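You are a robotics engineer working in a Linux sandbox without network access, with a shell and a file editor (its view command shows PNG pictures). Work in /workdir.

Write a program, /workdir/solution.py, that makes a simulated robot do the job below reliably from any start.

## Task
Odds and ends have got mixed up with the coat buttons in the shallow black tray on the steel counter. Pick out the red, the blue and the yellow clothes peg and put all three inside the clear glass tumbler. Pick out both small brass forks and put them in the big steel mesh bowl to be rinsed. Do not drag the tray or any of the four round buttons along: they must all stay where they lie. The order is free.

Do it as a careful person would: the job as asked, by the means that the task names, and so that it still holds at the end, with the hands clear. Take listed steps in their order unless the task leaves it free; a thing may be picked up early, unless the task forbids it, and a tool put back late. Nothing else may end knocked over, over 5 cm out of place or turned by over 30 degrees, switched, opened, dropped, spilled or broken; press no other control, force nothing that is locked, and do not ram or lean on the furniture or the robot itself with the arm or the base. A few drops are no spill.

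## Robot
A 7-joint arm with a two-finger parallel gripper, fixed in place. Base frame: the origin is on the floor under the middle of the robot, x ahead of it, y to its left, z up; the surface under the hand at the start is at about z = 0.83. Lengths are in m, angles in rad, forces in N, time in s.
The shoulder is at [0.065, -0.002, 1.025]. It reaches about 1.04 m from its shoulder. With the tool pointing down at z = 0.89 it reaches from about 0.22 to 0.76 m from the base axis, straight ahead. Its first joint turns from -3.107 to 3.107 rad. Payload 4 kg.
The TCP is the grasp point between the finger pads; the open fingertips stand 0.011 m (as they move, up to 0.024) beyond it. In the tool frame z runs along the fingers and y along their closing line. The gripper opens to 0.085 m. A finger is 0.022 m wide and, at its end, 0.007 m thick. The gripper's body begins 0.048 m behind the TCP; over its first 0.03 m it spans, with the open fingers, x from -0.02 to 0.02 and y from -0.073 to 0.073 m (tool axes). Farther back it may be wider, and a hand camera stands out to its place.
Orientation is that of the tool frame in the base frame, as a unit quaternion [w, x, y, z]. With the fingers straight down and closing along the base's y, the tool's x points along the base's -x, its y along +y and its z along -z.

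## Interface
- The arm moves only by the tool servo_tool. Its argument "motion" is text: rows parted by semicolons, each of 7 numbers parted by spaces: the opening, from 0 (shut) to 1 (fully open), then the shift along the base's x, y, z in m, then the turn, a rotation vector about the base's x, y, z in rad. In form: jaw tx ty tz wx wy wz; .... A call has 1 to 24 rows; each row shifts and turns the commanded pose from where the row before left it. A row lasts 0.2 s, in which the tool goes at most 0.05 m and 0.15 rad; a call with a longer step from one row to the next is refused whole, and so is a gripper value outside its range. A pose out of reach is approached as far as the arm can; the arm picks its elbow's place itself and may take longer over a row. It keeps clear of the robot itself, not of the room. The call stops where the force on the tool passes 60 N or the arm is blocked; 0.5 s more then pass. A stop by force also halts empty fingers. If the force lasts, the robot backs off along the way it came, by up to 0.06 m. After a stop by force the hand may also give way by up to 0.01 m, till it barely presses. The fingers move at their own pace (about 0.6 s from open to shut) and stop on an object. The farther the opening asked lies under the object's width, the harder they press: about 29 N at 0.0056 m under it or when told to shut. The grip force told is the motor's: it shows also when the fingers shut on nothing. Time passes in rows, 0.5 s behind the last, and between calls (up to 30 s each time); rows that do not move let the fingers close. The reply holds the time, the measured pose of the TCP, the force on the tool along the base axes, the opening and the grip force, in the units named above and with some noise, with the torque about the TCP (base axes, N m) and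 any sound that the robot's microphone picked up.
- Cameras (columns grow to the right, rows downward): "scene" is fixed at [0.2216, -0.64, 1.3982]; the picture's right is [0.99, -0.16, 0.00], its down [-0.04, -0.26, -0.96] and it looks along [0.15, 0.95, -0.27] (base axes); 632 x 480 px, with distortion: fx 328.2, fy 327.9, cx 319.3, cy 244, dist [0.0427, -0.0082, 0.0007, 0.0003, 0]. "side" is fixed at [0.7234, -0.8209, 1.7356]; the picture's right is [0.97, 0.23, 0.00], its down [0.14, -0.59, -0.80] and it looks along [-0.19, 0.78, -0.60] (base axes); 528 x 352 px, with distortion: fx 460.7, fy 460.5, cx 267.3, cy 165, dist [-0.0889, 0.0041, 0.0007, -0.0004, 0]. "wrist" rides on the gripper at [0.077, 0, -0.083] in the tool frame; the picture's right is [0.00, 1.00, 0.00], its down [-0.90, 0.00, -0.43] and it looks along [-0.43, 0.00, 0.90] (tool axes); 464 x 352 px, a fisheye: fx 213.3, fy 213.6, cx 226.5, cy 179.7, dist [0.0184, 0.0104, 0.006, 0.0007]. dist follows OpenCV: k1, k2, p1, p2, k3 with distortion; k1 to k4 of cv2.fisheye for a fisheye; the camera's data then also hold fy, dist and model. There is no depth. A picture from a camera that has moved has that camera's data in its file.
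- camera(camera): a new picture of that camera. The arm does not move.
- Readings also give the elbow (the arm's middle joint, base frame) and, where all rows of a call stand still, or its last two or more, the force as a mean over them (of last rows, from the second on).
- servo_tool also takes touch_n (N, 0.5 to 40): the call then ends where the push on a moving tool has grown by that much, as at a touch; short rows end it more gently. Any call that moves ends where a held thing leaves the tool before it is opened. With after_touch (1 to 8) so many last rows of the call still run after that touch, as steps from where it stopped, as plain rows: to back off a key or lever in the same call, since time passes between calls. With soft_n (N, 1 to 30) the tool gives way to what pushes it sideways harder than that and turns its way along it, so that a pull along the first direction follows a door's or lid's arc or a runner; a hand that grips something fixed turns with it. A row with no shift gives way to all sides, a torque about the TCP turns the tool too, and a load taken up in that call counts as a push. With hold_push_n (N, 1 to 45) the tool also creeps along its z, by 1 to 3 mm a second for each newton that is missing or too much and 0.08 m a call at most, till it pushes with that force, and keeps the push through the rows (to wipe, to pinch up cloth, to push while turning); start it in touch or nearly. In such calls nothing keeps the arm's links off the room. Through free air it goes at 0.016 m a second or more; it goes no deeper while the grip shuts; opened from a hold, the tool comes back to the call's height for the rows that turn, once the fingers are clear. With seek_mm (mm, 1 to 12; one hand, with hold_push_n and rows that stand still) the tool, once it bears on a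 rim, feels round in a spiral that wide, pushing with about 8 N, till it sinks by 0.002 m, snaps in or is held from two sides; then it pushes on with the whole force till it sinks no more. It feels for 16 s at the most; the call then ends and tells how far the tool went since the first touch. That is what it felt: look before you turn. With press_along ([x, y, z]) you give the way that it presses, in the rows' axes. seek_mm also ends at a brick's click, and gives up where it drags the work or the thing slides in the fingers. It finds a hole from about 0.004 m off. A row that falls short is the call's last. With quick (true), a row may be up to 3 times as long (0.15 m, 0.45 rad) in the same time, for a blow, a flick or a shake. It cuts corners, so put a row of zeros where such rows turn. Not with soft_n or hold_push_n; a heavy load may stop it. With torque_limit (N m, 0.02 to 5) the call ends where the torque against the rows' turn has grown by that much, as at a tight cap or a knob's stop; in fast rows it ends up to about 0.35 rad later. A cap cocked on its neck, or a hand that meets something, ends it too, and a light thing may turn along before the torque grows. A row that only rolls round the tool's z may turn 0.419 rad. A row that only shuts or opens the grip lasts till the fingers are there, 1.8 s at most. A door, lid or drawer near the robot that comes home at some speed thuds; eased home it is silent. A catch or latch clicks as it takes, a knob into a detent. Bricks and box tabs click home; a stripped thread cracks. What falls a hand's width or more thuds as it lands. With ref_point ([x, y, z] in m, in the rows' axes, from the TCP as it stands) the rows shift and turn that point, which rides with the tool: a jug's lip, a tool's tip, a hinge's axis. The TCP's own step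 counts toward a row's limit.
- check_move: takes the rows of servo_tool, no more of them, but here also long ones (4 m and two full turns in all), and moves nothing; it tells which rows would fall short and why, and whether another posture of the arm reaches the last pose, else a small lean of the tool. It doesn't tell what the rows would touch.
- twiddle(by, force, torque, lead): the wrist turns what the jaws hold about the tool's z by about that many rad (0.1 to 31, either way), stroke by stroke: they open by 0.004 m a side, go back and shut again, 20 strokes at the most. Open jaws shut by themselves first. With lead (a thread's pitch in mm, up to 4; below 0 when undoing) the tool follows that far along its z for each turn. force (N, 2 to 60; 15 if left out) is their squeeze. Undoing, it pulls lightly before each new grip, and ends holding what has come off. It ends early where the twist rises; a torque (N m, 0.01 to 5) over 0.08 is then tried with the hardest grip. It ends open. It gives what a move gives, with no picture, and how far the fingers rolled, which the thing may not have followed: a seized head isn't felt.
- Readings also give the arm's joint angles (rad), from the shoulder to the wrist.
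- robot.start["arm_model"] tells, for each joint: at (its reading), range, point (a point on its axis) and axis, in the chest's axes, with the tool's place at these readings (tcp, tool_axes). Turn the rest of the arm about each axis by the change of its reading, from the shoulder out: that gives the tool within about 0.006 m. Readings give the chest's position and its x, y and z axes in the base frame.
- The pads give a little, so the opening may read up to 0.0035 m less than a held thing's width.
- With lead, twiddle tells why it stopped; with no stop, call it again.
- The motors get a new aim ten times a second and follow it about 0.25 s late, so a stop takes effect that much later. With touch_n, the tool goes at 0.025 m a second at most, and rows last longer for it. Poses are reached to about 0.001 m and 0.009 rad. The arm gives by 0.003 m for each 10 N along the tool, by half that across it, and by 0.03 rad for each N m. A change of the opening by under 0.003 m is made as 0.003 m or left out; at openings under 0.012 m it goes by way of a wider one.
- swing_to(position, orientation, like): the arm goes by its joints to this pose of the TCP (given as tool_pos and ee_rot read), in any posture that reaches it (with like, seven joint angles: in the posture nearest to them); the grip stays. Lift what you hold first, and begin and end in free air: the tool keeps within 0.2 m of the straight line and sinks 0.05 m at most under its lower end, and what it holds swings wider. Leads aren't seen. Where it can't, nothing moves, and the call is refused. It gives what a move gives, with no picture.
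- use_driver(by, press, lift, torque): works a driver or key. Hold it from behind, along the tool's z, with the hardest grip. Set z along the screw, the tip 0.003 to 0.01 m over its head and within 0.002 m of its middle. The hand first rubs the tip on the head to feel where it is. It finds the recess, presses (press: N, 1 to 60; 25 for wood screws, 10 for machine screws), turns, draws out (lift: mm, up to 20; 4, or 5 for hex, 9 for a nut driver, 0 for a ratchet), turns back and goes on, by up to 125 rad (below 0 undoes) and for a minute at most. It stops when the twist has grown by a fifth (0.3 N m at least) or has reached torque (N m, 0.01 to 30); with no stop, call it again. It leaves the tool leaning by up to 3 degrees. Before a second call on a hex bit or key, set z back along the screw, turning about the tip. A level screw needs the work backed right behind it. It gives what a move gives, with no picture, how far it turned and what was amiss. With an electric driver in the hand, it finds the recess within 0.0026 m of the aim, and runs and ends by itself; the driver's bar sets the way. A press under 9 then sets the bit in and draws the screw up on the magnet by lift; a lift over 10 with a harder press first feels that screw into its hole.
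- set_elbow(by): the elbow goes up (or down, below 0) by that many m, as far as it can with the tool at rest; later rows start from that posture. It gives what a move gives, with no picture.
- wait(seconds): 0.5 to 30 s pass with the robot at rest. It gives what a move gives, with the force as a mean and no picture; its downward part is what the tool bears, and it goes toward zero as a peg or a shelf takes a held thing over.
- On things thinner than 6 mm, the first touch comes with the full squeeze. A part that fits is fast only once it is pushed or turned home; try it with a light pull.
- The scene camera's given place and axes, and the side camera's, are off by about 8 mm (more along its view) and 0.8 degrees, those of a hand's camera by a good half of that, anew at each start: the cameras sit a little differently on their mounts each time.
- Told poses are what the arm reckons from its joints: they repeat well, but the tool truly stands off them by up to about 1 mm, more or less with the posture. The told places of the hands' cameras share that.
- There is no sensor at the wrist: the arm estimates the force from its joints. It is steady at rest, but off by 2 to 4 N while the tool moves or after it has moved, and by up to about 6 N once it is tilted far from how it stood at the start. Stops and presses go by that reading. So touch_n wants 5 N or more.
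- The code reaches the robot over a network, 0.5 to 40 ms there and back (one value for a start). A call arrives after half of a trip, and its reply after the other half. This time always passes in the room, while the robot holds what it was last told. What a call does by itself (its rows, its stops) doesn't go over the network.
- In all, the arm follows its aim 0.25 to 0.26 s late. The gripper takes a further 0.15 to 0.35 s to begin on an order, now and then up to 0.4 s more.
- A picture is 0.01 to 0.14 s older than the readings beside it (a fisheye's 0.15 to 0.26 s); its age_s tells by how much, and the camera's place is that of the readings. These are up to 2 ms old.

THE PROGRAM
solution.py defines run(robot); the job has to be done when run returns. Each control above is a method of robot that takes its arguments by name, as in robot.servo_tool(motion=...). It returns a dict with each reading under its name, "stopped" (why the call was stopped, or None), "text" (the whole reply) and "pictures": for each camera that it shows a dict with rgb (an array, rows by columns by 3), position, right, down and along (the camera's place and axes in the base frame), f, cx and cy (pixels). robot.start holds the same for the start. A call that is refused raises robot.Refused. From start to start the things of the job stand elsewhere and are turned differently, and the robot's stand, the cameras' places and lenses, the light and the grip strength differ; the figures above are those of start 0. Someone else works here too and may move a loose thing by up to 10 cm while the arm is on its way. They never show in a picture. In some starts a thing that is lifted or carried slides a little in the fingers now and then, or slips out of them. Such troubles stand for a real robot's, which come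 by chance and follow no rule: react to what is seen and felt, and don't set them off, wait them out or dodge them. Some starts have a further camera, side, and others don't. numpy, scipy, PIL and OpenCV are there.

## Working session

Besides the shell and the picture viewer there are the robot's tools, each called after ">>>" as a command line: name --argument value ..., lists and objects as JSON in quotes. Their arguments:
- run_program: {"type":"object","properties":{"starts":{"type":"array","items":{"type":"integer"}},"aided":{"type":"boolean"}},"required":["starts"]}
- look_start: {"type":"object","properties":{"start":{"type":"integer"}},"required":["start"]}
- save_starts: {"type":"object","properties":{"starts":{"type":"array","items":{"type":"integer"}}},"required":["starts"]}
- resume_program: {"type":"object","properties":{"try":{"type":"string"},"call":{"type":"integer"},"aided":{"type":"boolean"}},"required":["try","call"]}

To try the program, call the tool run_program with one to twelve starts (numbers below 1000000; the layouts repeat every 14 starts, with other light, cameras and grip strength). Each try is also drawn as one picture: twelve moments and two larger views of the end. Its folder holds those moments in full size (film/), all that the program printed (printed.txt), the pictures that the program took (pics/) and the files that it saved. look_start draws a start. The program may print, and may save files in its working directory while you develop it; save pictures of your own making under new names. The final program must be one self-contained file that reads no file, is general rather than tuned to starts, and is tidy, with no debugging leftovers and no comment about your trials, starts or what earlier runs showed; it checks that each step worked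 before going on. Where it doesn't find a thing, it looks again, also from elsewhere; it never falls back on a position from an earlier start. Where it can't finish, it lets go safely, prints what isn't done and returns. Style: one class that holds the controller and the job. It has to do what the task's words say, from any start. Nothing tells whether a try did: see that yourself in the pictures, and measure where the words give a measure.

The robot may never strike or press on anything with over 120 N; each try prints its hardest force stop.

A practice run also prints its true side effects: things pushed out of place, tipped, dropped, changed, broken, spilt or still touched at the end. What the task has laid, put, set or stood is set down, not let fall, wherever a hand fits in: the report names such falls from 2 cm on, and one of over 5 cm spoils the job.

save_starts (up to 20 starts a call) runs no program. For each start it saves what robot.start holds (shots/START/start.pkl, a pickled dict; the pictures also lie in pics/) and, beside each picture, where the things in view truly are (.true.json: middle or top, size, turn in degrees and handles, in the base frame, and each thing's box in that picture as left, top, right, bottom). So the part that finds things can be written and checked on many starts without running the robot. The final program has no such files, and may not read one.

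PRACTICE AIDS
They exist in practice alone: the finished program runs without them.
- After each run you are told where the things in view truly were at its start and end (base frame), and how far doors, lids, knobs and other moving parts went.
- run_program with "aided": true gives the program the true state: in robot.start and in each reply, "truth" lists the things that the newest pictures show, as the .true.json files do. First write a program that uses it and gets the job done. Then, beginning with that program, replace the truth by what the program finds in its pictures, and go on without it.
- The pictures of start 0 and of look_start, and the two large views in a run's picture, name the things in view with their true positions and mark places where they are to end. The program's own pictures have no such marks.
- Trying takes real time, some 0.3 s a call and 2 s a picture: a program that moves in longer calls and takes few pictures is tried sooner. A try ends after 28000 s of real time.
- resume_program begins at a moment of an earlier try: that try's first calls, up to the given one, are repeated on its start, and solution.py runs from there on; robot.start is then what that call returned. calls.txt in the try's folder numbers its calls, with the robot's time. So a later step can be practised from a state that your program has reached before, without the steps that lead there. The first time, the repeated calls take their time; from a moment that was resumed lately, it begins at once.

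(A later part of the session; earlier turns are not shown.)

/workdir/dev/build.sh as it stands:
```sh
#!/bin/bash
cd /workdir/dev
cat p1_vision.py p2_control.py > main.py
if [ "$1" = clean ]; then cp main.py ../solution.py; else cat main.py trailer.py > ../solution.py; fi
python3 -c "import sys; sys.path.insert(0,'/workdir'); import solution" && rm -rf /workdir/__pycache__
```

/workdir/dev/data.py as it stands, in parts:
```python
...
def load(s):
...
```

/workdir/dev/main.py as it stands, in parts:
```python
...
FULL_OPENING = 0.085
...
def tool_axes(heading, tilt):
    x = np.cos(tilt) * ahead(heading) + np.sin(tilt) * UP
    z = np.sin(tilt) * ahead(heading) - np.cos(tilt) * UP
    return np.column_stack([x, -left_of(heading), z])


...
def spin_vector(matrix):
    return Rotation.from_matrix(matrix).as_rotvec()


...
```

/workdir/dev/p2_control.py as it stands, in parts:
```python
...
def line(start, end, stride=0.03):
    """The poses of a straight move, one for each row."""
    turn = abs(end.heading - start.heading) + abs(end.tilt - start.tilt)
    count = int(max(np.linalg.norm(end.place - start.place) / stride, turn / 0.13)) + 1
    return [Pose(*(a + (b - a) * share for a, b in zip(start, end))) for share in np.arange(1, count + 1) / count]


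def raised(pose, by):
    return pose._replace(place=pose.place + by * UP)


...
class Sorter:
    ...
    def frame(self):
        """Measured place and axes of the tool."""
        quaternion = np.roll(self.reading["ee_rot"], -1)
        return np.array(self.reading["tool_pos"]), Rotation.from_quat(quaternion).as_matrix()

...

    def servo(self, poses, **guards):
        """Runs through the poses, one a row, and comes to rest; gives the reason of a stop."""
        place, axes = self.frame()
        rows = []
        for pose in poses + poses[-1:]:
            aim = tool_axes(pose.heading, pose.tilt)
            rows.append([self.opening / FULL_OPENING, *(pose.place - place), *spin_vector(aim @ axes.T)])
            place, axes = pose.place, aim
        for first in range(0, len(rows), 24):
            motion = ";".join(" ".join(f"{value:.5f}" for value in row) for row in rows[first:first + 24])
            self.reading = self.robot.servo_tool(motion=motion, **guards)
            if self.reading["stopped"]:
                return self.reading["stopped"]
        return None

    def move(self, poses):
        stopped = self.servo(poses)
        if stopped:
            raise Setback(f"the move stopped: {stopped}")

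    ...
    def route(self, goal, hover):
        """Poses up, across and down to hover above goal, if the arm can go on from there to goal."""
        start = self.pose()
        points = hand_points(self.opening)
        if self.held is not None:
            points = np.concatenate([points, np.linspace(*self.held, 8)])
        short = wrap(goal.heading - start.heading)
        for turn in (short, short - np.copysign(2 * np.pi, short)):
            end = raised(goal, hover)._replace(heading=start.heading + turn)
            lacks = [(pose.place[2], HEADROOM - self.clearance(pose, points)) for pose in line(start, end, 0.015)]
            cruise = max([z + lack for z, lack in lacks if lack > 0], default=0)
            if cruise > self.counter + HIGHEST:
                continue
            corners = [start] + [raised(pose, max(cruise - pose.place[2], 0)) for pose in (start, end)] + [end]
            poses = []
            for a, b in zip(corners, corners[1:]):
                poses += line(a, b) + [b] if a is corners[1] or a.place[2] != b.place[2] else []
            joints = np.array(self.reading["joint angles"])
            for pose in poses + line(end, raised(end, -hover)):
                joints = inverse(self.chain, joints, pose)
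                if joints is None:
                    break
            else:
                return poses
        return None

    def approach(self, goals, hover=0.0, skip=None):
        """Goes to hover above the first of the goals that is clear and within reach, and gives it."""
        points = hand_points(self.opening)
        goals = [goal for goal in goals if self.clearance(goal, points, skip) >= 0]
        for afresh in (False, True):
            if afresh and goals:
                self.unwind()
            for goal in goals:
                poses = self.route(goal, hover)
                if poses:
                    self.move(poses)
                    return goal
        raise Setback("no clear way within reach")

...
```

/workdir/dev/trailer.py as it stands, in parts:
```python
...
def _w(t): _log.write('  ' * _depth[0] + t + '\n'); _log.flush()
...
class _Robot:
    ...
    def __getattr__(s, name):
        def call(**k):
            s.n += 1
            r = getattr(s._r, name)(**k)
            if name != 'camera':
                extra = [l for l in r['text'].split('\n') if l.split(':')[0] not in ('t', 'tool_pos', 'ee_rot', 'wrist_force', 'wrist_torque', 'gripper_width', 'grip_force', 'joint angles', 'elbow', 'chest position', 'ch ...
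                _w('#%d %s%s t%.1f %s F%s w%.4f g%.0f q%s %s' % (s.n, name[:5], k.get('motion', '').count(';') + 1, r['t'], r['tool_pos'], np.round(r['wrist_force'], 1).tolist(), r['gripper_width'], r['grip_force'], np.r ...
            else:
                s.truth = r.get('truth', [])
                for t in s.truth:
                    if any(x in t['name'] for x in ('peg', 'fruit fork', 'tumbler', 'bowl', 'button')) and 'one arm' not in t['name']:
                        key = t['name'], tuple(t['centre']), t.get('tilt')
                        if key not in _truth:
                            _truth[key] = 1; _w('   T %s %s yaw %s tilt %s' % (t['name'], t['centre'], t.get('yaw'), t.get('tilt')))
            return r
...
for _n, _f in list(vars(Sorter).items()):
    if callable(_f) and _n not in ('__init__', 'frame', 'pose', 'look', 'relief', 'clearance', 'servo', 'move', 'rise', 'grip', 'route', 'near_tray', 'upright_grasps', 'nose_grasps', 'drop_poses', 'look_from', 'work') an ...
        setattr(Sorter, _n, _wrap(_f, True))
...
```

```bash
cd /workdir && f=runs/009_start14/debug.txt; n=$(grep -n "> glass_peg" $f | head -1 | cut -d: -f1); tail -n +$n $f | cut -c1-170 | head -62; echo ......; f=runs/009_start15/debug.txt; grep -n -B14 -m1 "no clear way" $f | cut -c1-170
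```

```text
> glass_peg  blue([0.5622 0.0180 0.8416] 46 L71 W26)
  > pick  blue([0.5622 0.0180 0.8416] 46 L71 W26) nose_grasps
    > approach  (P([0.5391 -0.0061 0.8609] 46 50)) 0.0500 blue([0.5622 0.0180 0.8416] 46 L71 W26)
      #54 servo8 t114.5 [0.5397, -0.0063, 0.9118] F[1.8, -0.7, 0.3] w0.0278 g0 q[-0.2, 0.5, 0.4, 2.1, -1.5, 1.0, 2.5] 
    < P([0.5391 -0.0061 0.8609] 46 50)
    #55 look
    find_things view55 blue -> (blue([0.5633 0.0177 0.8416] 45 L73 W25))
    > lower  P([0.5398 -0.0059 0.8603] 45 50)
      #56 servo5 t117.4 [0.5395, -0.0055, 0.8599] F[0.6, -1.0, 0.9] w0.0278 g0 q[-0.2, 0.7, 0.4, 2.2, -1.6, 1.1, 2.7] 
    < (-0.0004, None)
    #57 servo1 t118.5 [0.5395, -0.0055, 0.86] F[0.2, -1.1, 0.4] w0.0141 g32 q[-0.2, 0.7, 0.4, 2.2, -1.6, 1.0, 2.7] 
    #58 servo5 t120.0 [0.5393, -0.0052, 0.9105] F[1.1, -2.1, -2.5] w0.0141 g32 q[-0.2, 0.5, 0.4, 2.1, -1.5, 1.0, 2.5] 
       T blue clothes peg [0.567, 0.013, 0.89] yaw 45.0 tilt 0
    #59 look
  < blue([0.5633 0.0177 0.8416] 45 L73 W25)
  > approach  (P([0.7389 -0.0509 0.9719] 130 -34) ..16) 0.0650
    #60 servo24 t125.4 [0.6962, -0.0423, 1.0368] F[0.4, 0.5, -2.8] w0.0141 g32 q[0.2, 0.8, 0.5, 0.8, -0.1, 1.5, 2.1] 
    #61 servo9 t127.7 [0.7395, -0.0515, 1.0367] F[0.0, -0.5, -1.0] w0.0141 g32 q[0.4, 0.7, 0.6, 1.1, 0.1, 1.0, 2.2] 
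  < P([0.7389 -0.0509 0.9719] 130 -34)
     T blue clothes peg [0.756, -0.059, 1.002] yaw 117.0 tilt 84
  #62 look
  find_round glass_support -> (([0.7465 -0.0590 0.8321], 0.3718))
  > lower  P([0.7389 -0.0509 0.9719] 130 -34)
    #63 servo5 t131.2 [0.7384, -0.0512, 0.9714] F[0.8, 0.4, 0.6] w0.0141 g32 q[0.4, 0.8, 0.6, 1.2, 0.1, 0.9, 2.2] 
  < (-0.0005, None)
     T blue clothes peg [0.755, -0.058, 0.937] yaw 115.0 tilt 84
  #64 look
  #65 servo1 t132.4 [0.7384, -0.0512, 0.9716] F[0.9, 0.2, 0.7] w0.0237 g0 q[0.4, 0.8, 0.6, 1.2, 0.1, 0.9, 2.2] 
  #66 servo2 t133.3 [0.7384, -0.0512, 0.9715] F[1.0, 0.2, 0.6] w0.0237 g0 q[0.4, 0.8, 0.6, 1.2, 0.1, 0.9, 2.2] 
     T blue clothes peg [0.749, -0.055, 0.871] yaw -114.0 tilt 90
  #67 look
  #68 servo6 t135.1 [0.7383, -0.0517, 1.0316] F[0.9, 0.9, -1.0] w0.0237 g0 q[0.4, 0.7, 0.6, 1.1, 0.1, 1.0, 2.2] 
  #69 look
  > inspect_glass  [0.7465 -0.0590 0.8321]
    > approach  (P([0.7131 -0.0685 1.0043] 16 25) ..30)
      > unwind 
        > swing_over  [0.5850 0.1130 0.8321]
          #70 servo10 t138.9 [0.7391, -0.0515, 1.1645] F[0.7, 0.4, -0.5] w0.0847 g0 q[0.3, 0.7, 0.6, 0.7, 0.1, 1.4, 2.3] 
          #71 swing1 t146.4 [0.5024, 0.0972, 1.1649] F[1.6, -0.6, -0.7] w0.0847 g0 q[0.3, 0.0, 0.1, 1.6, 0.0, 1.1, -0.0] 
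          #72 servo2 t147.3 [0.502, 0.0965, 1.1644] F[0.4, -0.3, -0.9] w0.0847 g0 q[0.3, 0.0, 0.1, 1.6, 0.0, 1.1, -0.0] 
      #73 servo13 t150.4 [0.7133, -0.0679, 1.0033] F[1.5, -0.6, -0.3] w0.0847 g0 q[-0.2, 0.6, 0.0, 1.3, -0.3, 0.9, 0.6] 
    < P([0.7131 -0.0685 1.0043] 16 25)
    #74 look
    find_round glass_support -> (([0.7485 -0.0610 0.8321], 0.5479))
    pegs_within view74 -> {'blue'}
  < True
> inspect_tray 
  > approach  (P([0.5403 0.0662 1.0443] 46 25) ..30)
    #75 servo10 t153.1 [0.5398, 0.0663, 1.0445] F[2.6, -0.9, 0.2] w0.0847 g0 q[-0.2, 0.2, -0.2, 1.7, -0.3, 0.9, 1.0] 
  < P([0.5403 0.0662 1.0443] 46 25)
  #76 look
  find_things view76 brass -> ()
  find_things view76 blue -> ()
  find_things view76 yellow -> (yellow([0.6070 0.1964 0.8416] 46 L72 W26))
  find_things view76 red -> (red([0.4981 0.0808 0.8416] -46 L71 W25))
> glass_peg  yellow([0.6070 0.1964 0.8416] 46 L72 W26)
  > pick  yellow([0.6070 0.1964 0.8416] 46 L72 W26) nose_grasps
    > approach  (P([0.5838 0.1726 0.8609] 46 50)) 0.0500 yellow([0.6070 0.1964 0.8416] 46 L72 W26)
      > unwind 
        > swing_over  [0.5850 0.1130 0.8321]
          #77 servo9 t155.9 [0.54, 0.066, 1.1646] F[0.8, -0.4, -1.8] w0.0278 g0 q[-0.2, 0.2, -0.2, 1.4, -0.3, 1.3, 0.9] 
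          #78 swing1 t159.3 [0.5017, 0.0968, 1.165] F[0.7, 0.3, -1.3] w0.0278 g0 q[0.0, 0.0, -0.2, 1.6, 0.0, 1.1, -0.0] 
......
266-        #96 servo18 t181.0 [0.4899, 0.0934, 0.9096] F[0.0, 0.6, 2.2] w0.0283 g0 q[0.7, 0.5, 0.7, 1.8, -0.3, 1.0, -0.7] 
267-      < P([0.4888 0.0930 0.8603] -46 0)
268-      #97 look
269-      find_things view97 red -> (red([0.4975 0.0827 0.8408] -45 L74 W25))
270-      > lower  P([0.4869 0.0933 0.8603] -45 0) 0.0100
271-        #98 servo18 t185.9 [0.4863, 0.0937, 0.8577] F[0.7, 0.2, 2.7] w0.0283 g0 q[0.6, 0.6, 0.6, 1.8, -0.4, 0.9, -0.6] stopped in row 16: TOUCH
272-      < (-0.0026, stopped in row 16: the force on the tool changed by as much as was asked; the commanded pose now lies on the row's line, as far along as the tool go
273-      #99 servo2 t186.8 [0.4864, 0.0938, 0.8586] F[0.9, -0.2, 1.0] w0.0283 g0 q[0.6, 0.6, 0.6, 1.8, -0.4, 0.9, -0.6] 
274-      #100 servo1 t188.0 [0.4872, 0.0935, 0.859] F[0.4, -1.3, 2.6] w0.0173 g22 q[0.6, 0.6, 0.6, 1.8, -0.4, 0.9, -0.6] 
275-      #101 servo5 t189.5 [0.4868, 0.0929, 0.9088] F[0.8, 0.3, 1.8] w0.0173 g23 q[0.7, 0.5, 0.7, 1.8, -0.4, 1.0, -0.7] 
276-         T red clothes peg [0.494, 0.077, 0.89] yaw -45.0 tilt 1
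277-      #102 look
278-    < red([0.4975 0.0827 0.8408] -45 L74 W25)
279-    > approach  (P([0.5923 0.1708 0.8589] 69 0) ..35) 0.0500
280:    ! approach: Setback('no clear way within reach')
```

```bash
cd /workdir && grep -h -A3 "check_move" runs/00[2-6]_start1/calls.txt | head -10; grep -h -i -A6 "reach" runs/00[2-6]_start1/printed.txt | cut -c1-400 | head -30; cd dev && python3 - <<'EOF'
s=open('p2_control.py').read()
old=s[s.index('            joints = np.array(self.reading["joint angles"])\n'):s.index('    def approach(')]
new='''            if self.within_reach(poses + line(end, raised(end, -hover))):
                return poses
        return None

    def within_reach(self, poses):
        rows = self.rows(poses[::-len(poses) // 24][::-1])
        return "every row is in reach" in self.robot.check_move(motion=";".join(rows))["text"]

'''
s=s.replace(old,new)
old=s[s.index('    def servo('):s.index('    def move(')]
new='''    def rows(self, poses):
        """The rows of a motion from where the tool stands through the poses."""
        place, axes = self.frame()
        rows = []
        for pose in poses:
            aim = tool_axes(pose.heading, pose.tilt)
            row = [self.opening / FULL_OPENING, *(pose.place - place), *spin_vector(aim @ axes.T)]
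            rows.append(" ".join(f"{value:.5f}" for value in row))
            place, axes = pose.place, aim
        return rows

    def servo(self, poses, **guards):
        """Runs through the poses, one a row, and comes to rest; gives the reason of a stop."""
        rows = self.rows(poses + poses[-1:])
        for first in range(0, len(rows), 24):
            self.reading = self.robot.servo_tool(motion=";".join(rows[first:first + 24]), **guards)
            if self.reading["stopped"]:
                return self.reading["stopped"]
        return None

'''
s=s.replace(old,new)
open('p2_control.py','w').write(s)
t=open('trailer.py').read()
t=t.replace("            if name != 'camera':","            if name == 'check_move':\n                _w('#%d check %s' % (s.n, r['text'].replace('\\n', ' | ')[:330]))\n            elif name != 'camera':")
t=t.replace("'servo', 'move',","'servo', 'rows', 'within_reach', 'move',")
open('trailer.py','w').write(t)
EOF
./build.sh
```

```text
1 0.1 s check_move
2 3.7 s servo_tool
3 3.7 s camera
4 3.8 s check_move
5 5.7 s servo_tool
6 5.7 s camera
7 5.7 s check_move
8 6.5 s servo_tool
9 6.5 s camera
10 6.6 s check_move
CHECK {'stopped': None, 'text': 'every row is in reach', 'every row is in reach': '', 'truth': [{'name': 'red clothes peg', 'centre': [0.494, 0.077, 0.839], 'size': [0.072, 0.012, 0.011], 'yaw': -45.0, 'tilt': 0, 'foot_top_z': [0.834, 0.845]}, {'name': 'glass tumbler', 'centre': [0.675, -0.13, 0.885], 'size': [0.062, 0.059, 0.11], 'yaw': 123.0, 'tilt': 0, 'foot_top_z': [0.83, 0.94]}, {'name': 'blu
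t: 3.7
tool_pos: [0.558, 0.0922, 1.0998]
ee_rot: [0.0, 0.154, 0.988, -0.001]
wrist_force: [-0.7, 1.0, 1.0]
wrist_torque: [-0.38, -0.21, 0.05]
gripper_width: 0.0852
--
CHECK {'stopped': None, 'text': 'would fall short: row 3, 4 (row 3: joint 6, 7 at its end (1 is at the shoulder); short by 0.021 m and 0.105 rad; another posture of the arm reaches the last pose)', 'would fall short': 'row 3, 4 (row 3: joint 6, 7 at its end (1 is at the shoulder); short by 0.021 m and 0.105 rad; another posture of the arm reaches the last pose)', 'truth': [{'name': 'red clothes pe
t: 5.7
tool_pos: [0.557, 0.0943, 1.0464]
ee_rot: [-0.001, 0.278, 0.961, 0.0]
wrist_force: [-0.1, -0.3, 1.1]
wrist_torque: [0.13, -0.19, 0.05]
gripper_width: 0.0852
--
out of reach, approached as far as the arm can: row 3 (row 3: joint 6, 7 at its end (1 is at the shoulder); short by 0.021 m and 0.105 rad)
joints allow a turn about the tool's z of: [0.0, -6.283]
chest position: [-0.0001, 0.0, 1.0247]
chest axes: [[1.0, 0.0, 0.0], [0.0, 1.0, 0.0], [0.0, 0.0, 1.0]] []
err [-0.001      -0.00036667  0.0464    ] [0.00076664 0.00185082 0.2222081 ]
CHECK {'stopped': None, 'text': 'would fall short: row 1, 2, 3, 4, 5, 6, 7, 8, 9, 10, 11, 12, 13 (row 1: joint 6, 7 at its end (1 is at the shoulder); short by 0.003 m and 0.14 rad; another posture of the arm reaches the last pose)', 'would fall short': 'row 1, 2, 3, 4, 5, 6, 7, 8, 9, 10, 11, 12, 13 (row 1: joint 6, 7 at its end (1 is at the shoulder); short by 0.003 m and 0.14 rad; another postur
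t: 6.5
tool_pos: [0.5564, 0.0932, 1.0454]
ee_rot: [0.001, 0.282, 0.959, 0.004]
wrist_force: [0.3, 0.5, 0.7]
wrist_torque: [-0.07, -0.13, 0.04]
gripper_width: 0.0852
--
out of reach, approached as far as the arm can: row 1 (row 1: joint 6, 7 at its end (1 is at the shoulder); short by 0.003 m and 0.14 rad)
```

>>> run_program --starts '[14]' --aided true

```text
start 14: the program ran to its end; ended at 249 s after 179 calls; force stops 0; side effects: none; picture: runs/010_start14/film.png
truly, at the start (base frame, m): red clothes peg middle [0.494, 0.077, 0.839], turned -45.0 degrees; glass tumbler middle [0.749, -0.06, 0.885], turned -44.0 degrees; blue clothes peg middle [0.567, 0.013, 0.839], turned 45.0 degrees; yellow clothes peg middle [0.613, 0.193, 0.839], turned 45.0 degrees; brass fruit fork middle [0.672, 0.141, 0.836], turned -15.0 degrees; mesh rinsing bowl middle [0.364, 0.293, 0.893], turned -45.0 degrees; brass fruit fork middle [0.583, 0.11, 0.836], turned -45.0 degrees; grey coat button middle [0.506, 0.025, 0.837], turned -45.0 degrees; white coat button middle [0.523, 0.12, 0.837], turned -45.0 degrees; brown coat button middle [0.643, 0.099, 0.837], turned -45.0 degrees; green coat button middle [0.668, 0.194, 0.837], turned -45.0 degrees; red clothes peg one arm middle [0.502, 0.086, 0.839], turned to -0.0 degrees (shut 0.0, open 24.0); small brown pot lid middle [0.53, 0.474, 1.072], turned -45.0 degrees; chilli flakes jar middle [0.668, 0.414, 1.182], turned -65.0 degrees; small brown pot middle [0.53, 0.474, 1.006], turned -45.0 degrees; roasted sesame jar middle [0.714, 0.368, 1.182], turned -57.0 degrees
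truly, at the end (base frame, m): red clothes peg middle [0.487, 0.055, 0.84], turned -36.0 degrees; glass tumbler middle [0.749, -0.06, 0.885], turned -45.0 degrees; blue clothes peg middle [0.74, -0.05, 0.871], turned -29.0 degrees; yellow clothes peg middle [0.759, -0.051, 0.871], turned -70.0 degrees; brass fruit fork middle [0.345, 0.268, 0.837], turned -15.0 degrees; mesh rinsing bowl middle [0.364, 0.293, 0.893], turned -45.0 degrees; brass fruit fork middle [0.374, 0.316, 0.837], turned -45.0 degrees; grey coat button middle [0.505, 0.024, 0.837], turned -45.0 degrees; white coat button middle [0.523, 0.12, 0.837], turned -45.0 degrees; brown coat button middle [0.643, 0.099, 0.837], turned -45.0 degrees; green coat button middle [0.668, 0.194, 0.837], turned -45.0 degrees; red clothes peg one arm middle [0.479, 0.047, 0.844], turned to -0.0 degrees (shut 0.0, open 24.0); baking tray middle [0.583, 0.11, 0.842], turned 45.0 degrees; blue lidded jar cap middle [0.739, 0.279, 0.965], turned -45.0 degrees; blue clothes peg one arm middle [0.733, -0.06, 0.873], turned to -0.0 degrees (shut 0.0, open 24.0); vacuum flask cap middle [0.7, 0.361, 1.075], turned -45.0 degrees
truly, parts that move: red clothes peg one arm turns from 0 (shut) to 24 (open) degrees: -0 at the start, -0 to -0 on the way, -0 at the end; blue clothes peg one arm turns from 0 (shut) to 24 (open) degrees: -0 at the start, -0 to -0 on the way, -0 at the end; yellow clothes peg one arm turns from 0 (shut) to 24 (open) degrees: -0 at the start, -0 to -0 on the way, -0 at the end
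no clear way within reach
no clear way within reach
no clear way within reach
no clear way within reach
no clear way within reach
no clear way within reach
in the tumbler: ['blue', 'yellow'] forks in the bowl: 2
```

```bash
cd /workdir && f=runs/010_start14/debug.txt; n=$(grep -n "> glass_peg  yellow" $f | head -1 | cut -d: -f1); tail -n +$n $f | cut -c1-250 | head -90 | grep -v find_things; python3 -c "
import pickle;print(pickle.load(open('shots/0/start.pkl','rb'))['arm_model']['range'])"
```

```text
> glass_peg  yellow([0.6064 0.1944 0.8416] 46 L70 W25)
  > pick  yellow([0.6064 0.1944 0.8416] 46 L70 W25) nose_grasps
    > approach  (P([0.5831 0.1706 0.8609] 46 50)) 0.0500 yellow([0.6064 0.1944 0.8416] 46 L70 W25)
      #95 check every row is in reach
      #96 servo8 t147.5 [0.5833, 0.1703, 0.9109] F[0.6, -1.5, 0.4] w0.0281 g0 q[-0.6, 0.7, -0.8, 2.1, 0.8, -0.2, 0.0] 
    < P([0.5831 0.1706 0.8609] 46 50)
    #97 look
    > lower  P([0.5858 0.1739 0.8605] 45 50)
      #98 servo5 t150.3 [0.586, 0.1738, 0.8605] F[1.4, -1.4, 1.7] w0.0281 g0 q[-0.4, 0.8, -0.6, 2.1, 0.7, -0.4, 0.1] 
    < (0.0000, None)
    #99 servo1 t151.7 [0.586, 0.1737, 0.8605] F[1.6, -1.5, 2.0] w0.0137 g32 q[-0.4, 0.8, -0.6, 2.1, 0.7, -0.4, 0.1] 
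    #100 servo5 t153.2 [0.5857, 0.1742, 0.9112] F[2.2, -0.9, -0.1] w0.0137 g32 q[-0.5, 0.7, -0.8, 2.1, 0.7, -0.2, 0.1] 
       T yellow clothes peg [0.613, 0.193, 0.89] yaw 46.0 tilt 0
    #101 look
  < yellow([0.6093 0.1975 0.8416] 45 L72 W24)
  > approach  (P([0.7388 -0.0495 0.9780] 130 -34) ..16) 0.0650
    #102 check every row is in reach
    #103 servo24 t158.7 [0.7061, -0.0005, 1.0414] F[-0.6, 3.1, -1.0] w0.0137 g32 q[-0.1, 1.0, -1.1, 0.6, 1.1, 1.8, 1.6] 
    #104 servo7 t160.6 [0.7395, -0.0486, 1.044] F[1.1, 0.7, -0.6] w0.0137 g32 q[-0.3, 0.9, -1.1, 1.0, 1.3, 1.5, 1.7] 
  < P([0.7388 -0.0495 0.9780] 130 -34)
     T yellow clothes peg [0.756, -0.057, 1.009] yaw 126.0 tilt 84
  #105 look
  find_round glass_support -> (([0.7505 -0.0637 0.8321], 0.3385))
  > lower  P([0.7388 -0.0495 0.9780] 130 -34)
    #106 servo5 t164.1 [0.7388, -0.05, 0.9772] F[1.6, 0.4, -0.1] w0.0137 g32 q[-0.3, 0.9, -1.0, 1.2, 1.4, 1.4, 1.5] 
  < (-0.0008, None)
     T yellow clothes peg [0.756, -0.058, 0.943] yaw 127.0 tilt 84
  #107 look
  #108 servo1 t165.3 [0.7389, -0.0498, 0.9774] F[1.6, 0.3, 0.2] w0.0241 g0 q[-0.3, 0.9, -1.0, 1.2, 1.4, 1.4, 1.5] 
  #109 servo2 t166.2 [0.7389, -0.0498, 0.9773] F[1.6, 0.4, 0.0] w0.0241 g0 q[-0.3, 0.9, -1.0, 1.2, 1.4, 1.4, 1.5] 
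     T blue clothes peg [0.74, -0.05, 0.871] yaw -29.0 tilt 101
     T yellow clothes peg [0.76, -0.051, 0.871] yaw -179.0 tilt 88
  #110 look
  #111 servo5 t167.8 [0.739, -0.0498, 1.0369] F[0.3, -0.6, -1.6] w0.0241 g0 q[-0.3, 0.9, -1.1, 1.1, 1.3, 1.5, 1.7] 
     T yellow clothes peg [0.759, -0.051, 0.871] yaw -179.0 tilt 90
  #112 look
  > inspect_glass  [0.7505 -0.0637 0.8321]
    > approach  (P([0.7170 -0.0728 1.0043] 15 25) ..30)
      #113 check would fall short: row 5, 6 (row 5: joint 4 at its end (1 is at the shoulder); short by 0.002 m and 0.087 rad; another posture of the arm reaches the last pose)
      #114 check would fall short: row 7, 8, 9, 10, 11, 12, 13, 14, 15, 16, 17, 18, 19, 20, 21, 22 (row 7: joint 7 at its end (1 is at the shoulder); short by 0.001 m and 0.14 rad; another posture of the arm reaches the last pose)
      #115 check would fall short: row 5, 6, 7, 8 (row 5: joint 4 at its end (1 is at the shoulder); short by 0.001 m and 0.105 rad; another posture of the arm reaches the last pose)
      #116 check would fall short: row 7, 8, 9, 10, 11, 12, 13, 14, 15, 16, 17, 18, 19, 20 (row 7: joint 7 at its end (1 is at the shoulder); short by 0.002 m and 0.227 rad; another posture of the arm reaches the last pose)
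      #117 check every row is in reach
      #118 servo23 t173.2 [0.7207, -0.0845, 1.0034] F[0.9, 1.4, -1.1] w0.0851 g0 q[-0.7, 1.1, -1.5, 1.0, 1.0, 1.4, 0.4] 
    < P([0.7232 -0.0851 1.0043] 38 25)
    #119 look
    find_round glass_support -> (([0.7485 -0.0612 0.8321], 0.4954))
    pegs_within view119 -> {'yellow', 'blue'}
  < True
> inspect_tray 
  > approach  (P([0.5379 0.0709 1.0443] 45 25) ..30)
    #120 check every row is in reach
    #121 servo11 t176.1 [0.5382, 0.0714, 1.0443] F[1.6, -1.8, -0.5] w0.0851 g0 q[-0.9, 0.9, -1.7, 1.7, 0.9, 1.2, -0.1] 
  < P([0.5379 0.0709 1.0443] 45 25)
  #122 look
> glass_peg  red([0.4987 0.0809 0.8416] -45 L69 W25)
  > turn_peg  red([0.4987 0.0809 0.8416] -45 L69 W25)
    > pick  red([0.4987 0.0809 0.8416] -45 L69 W25) upright_grasps
      > approach  (P([0.4881 0.0915 0.8611] -45 0)) 0.0500 red([0.4987 0.0809 0.8416] -45 L69 W25)
        #123 check every row is in reach
        #124 servo18 t180.6 [0.4883, 0.0919, 0.9112] F[-0.5, 0.1, 0.5] w0.0278 g0 q[-0.4, 0.7, -1.0, 1.7, 0.6, 1.1, -1.6] 
      < P([0.4881 0.0915 0.8611] -45 0)
      #125 look
      > lower  P([0.4863 0.0914 0.8611] -45 0) 0.0100
        #126 servo18 t185.5 [0.4871, 0.0912, 0.8578] F[-0.2, 1.8, 0.2] w0.0278 g0 q[-0.4, 0.8, -1.0, 1.8, 0.7, 1.0, -1.7] stopped in row 16: TOUCH
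      < (-0.0033, stopped in row 16: the force on the tool changed by as much as was asked; the commanded pose now lies on the row's line, as far along as the tool got)
      #127 servo2 t186.4 [0.4867, 0.0912, 0.8591] F[-0.4, 1.5, -1.0] w0.0278 g0 q[-0.4, 0.8, -1.0, 1.8, 0.7, 1.0, -1.6] 
      #128 servo1 t187.5 [0.4867, 0.0912, 0.8591] F[-0.2, 1.3, -1.1] w0.0178 g32 q[-0.4, 0.8, -1.0, 1.8, 0.7, 1.0, -1.6] 
      #129 servo5 t189.0 [0.4868, 0.0913, 0.9093] F[0.2, 0.5, -2.7] w0.0178 g31 q[-0.4, 0.7, -1.0, 1.7, 0.6, 1.1, -1.6] 
         T red clothes peg [0.494, 0.076, 0.89] yaw -45.0 tilt 0
      #130 look
    < red([0.4969 0.0808 0.8416] -45 L74 W24)
    > approach  (P([0.5918 0.1739 0.8590] 68 0) ..31) 0.0500
    ! approach: Setback('no clear way within reach')
  ! turn_peg: Setback('no clear way within reach')
! glass_peg: Setback('no clear way within reach')
#131 look
#132 servo1 t190.4 [0.4868, 0.0913, 0.9091] F[0.1, 0.3, -2.9] w0.0285 g0 q[-0.4, 0.7, -1.0, 1.7, 0.6, 1.1, -1.6] 
#133 servo5 t191.9 [0.4865, 0.0916, 0.9593] F[1.7, 0.3, -2.5] w0.0285 g0 q[-0.5, 0.6, -1.1, 1.6, 0.6, 1.2, -1.5] 
> inspect_tray 
  > approach  (P([0.5379 0.0709 1.0443] 45 25) ..30)
    #134 check every row is in reach
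    #135 servo18 t196.0 [0.5378, 0.0704, 1.0439] F[-0.8, -0.2, -1.3] w0.0851 g0 q[-0.9, 0.9, -1.7, 1.7, 0.9, 1.2, -0.1] 
  < P([0.5379 0.0709 1.0443] 45 25)
[[-3.05433, 3.05433], [-2.19911, 2.19911], [-3.05433, 3.05433], [0.03491, 2.53073], [-3.05433, 3.05433], [-2.04204, 2.04204], [-3.05433, 3.05433]]
```

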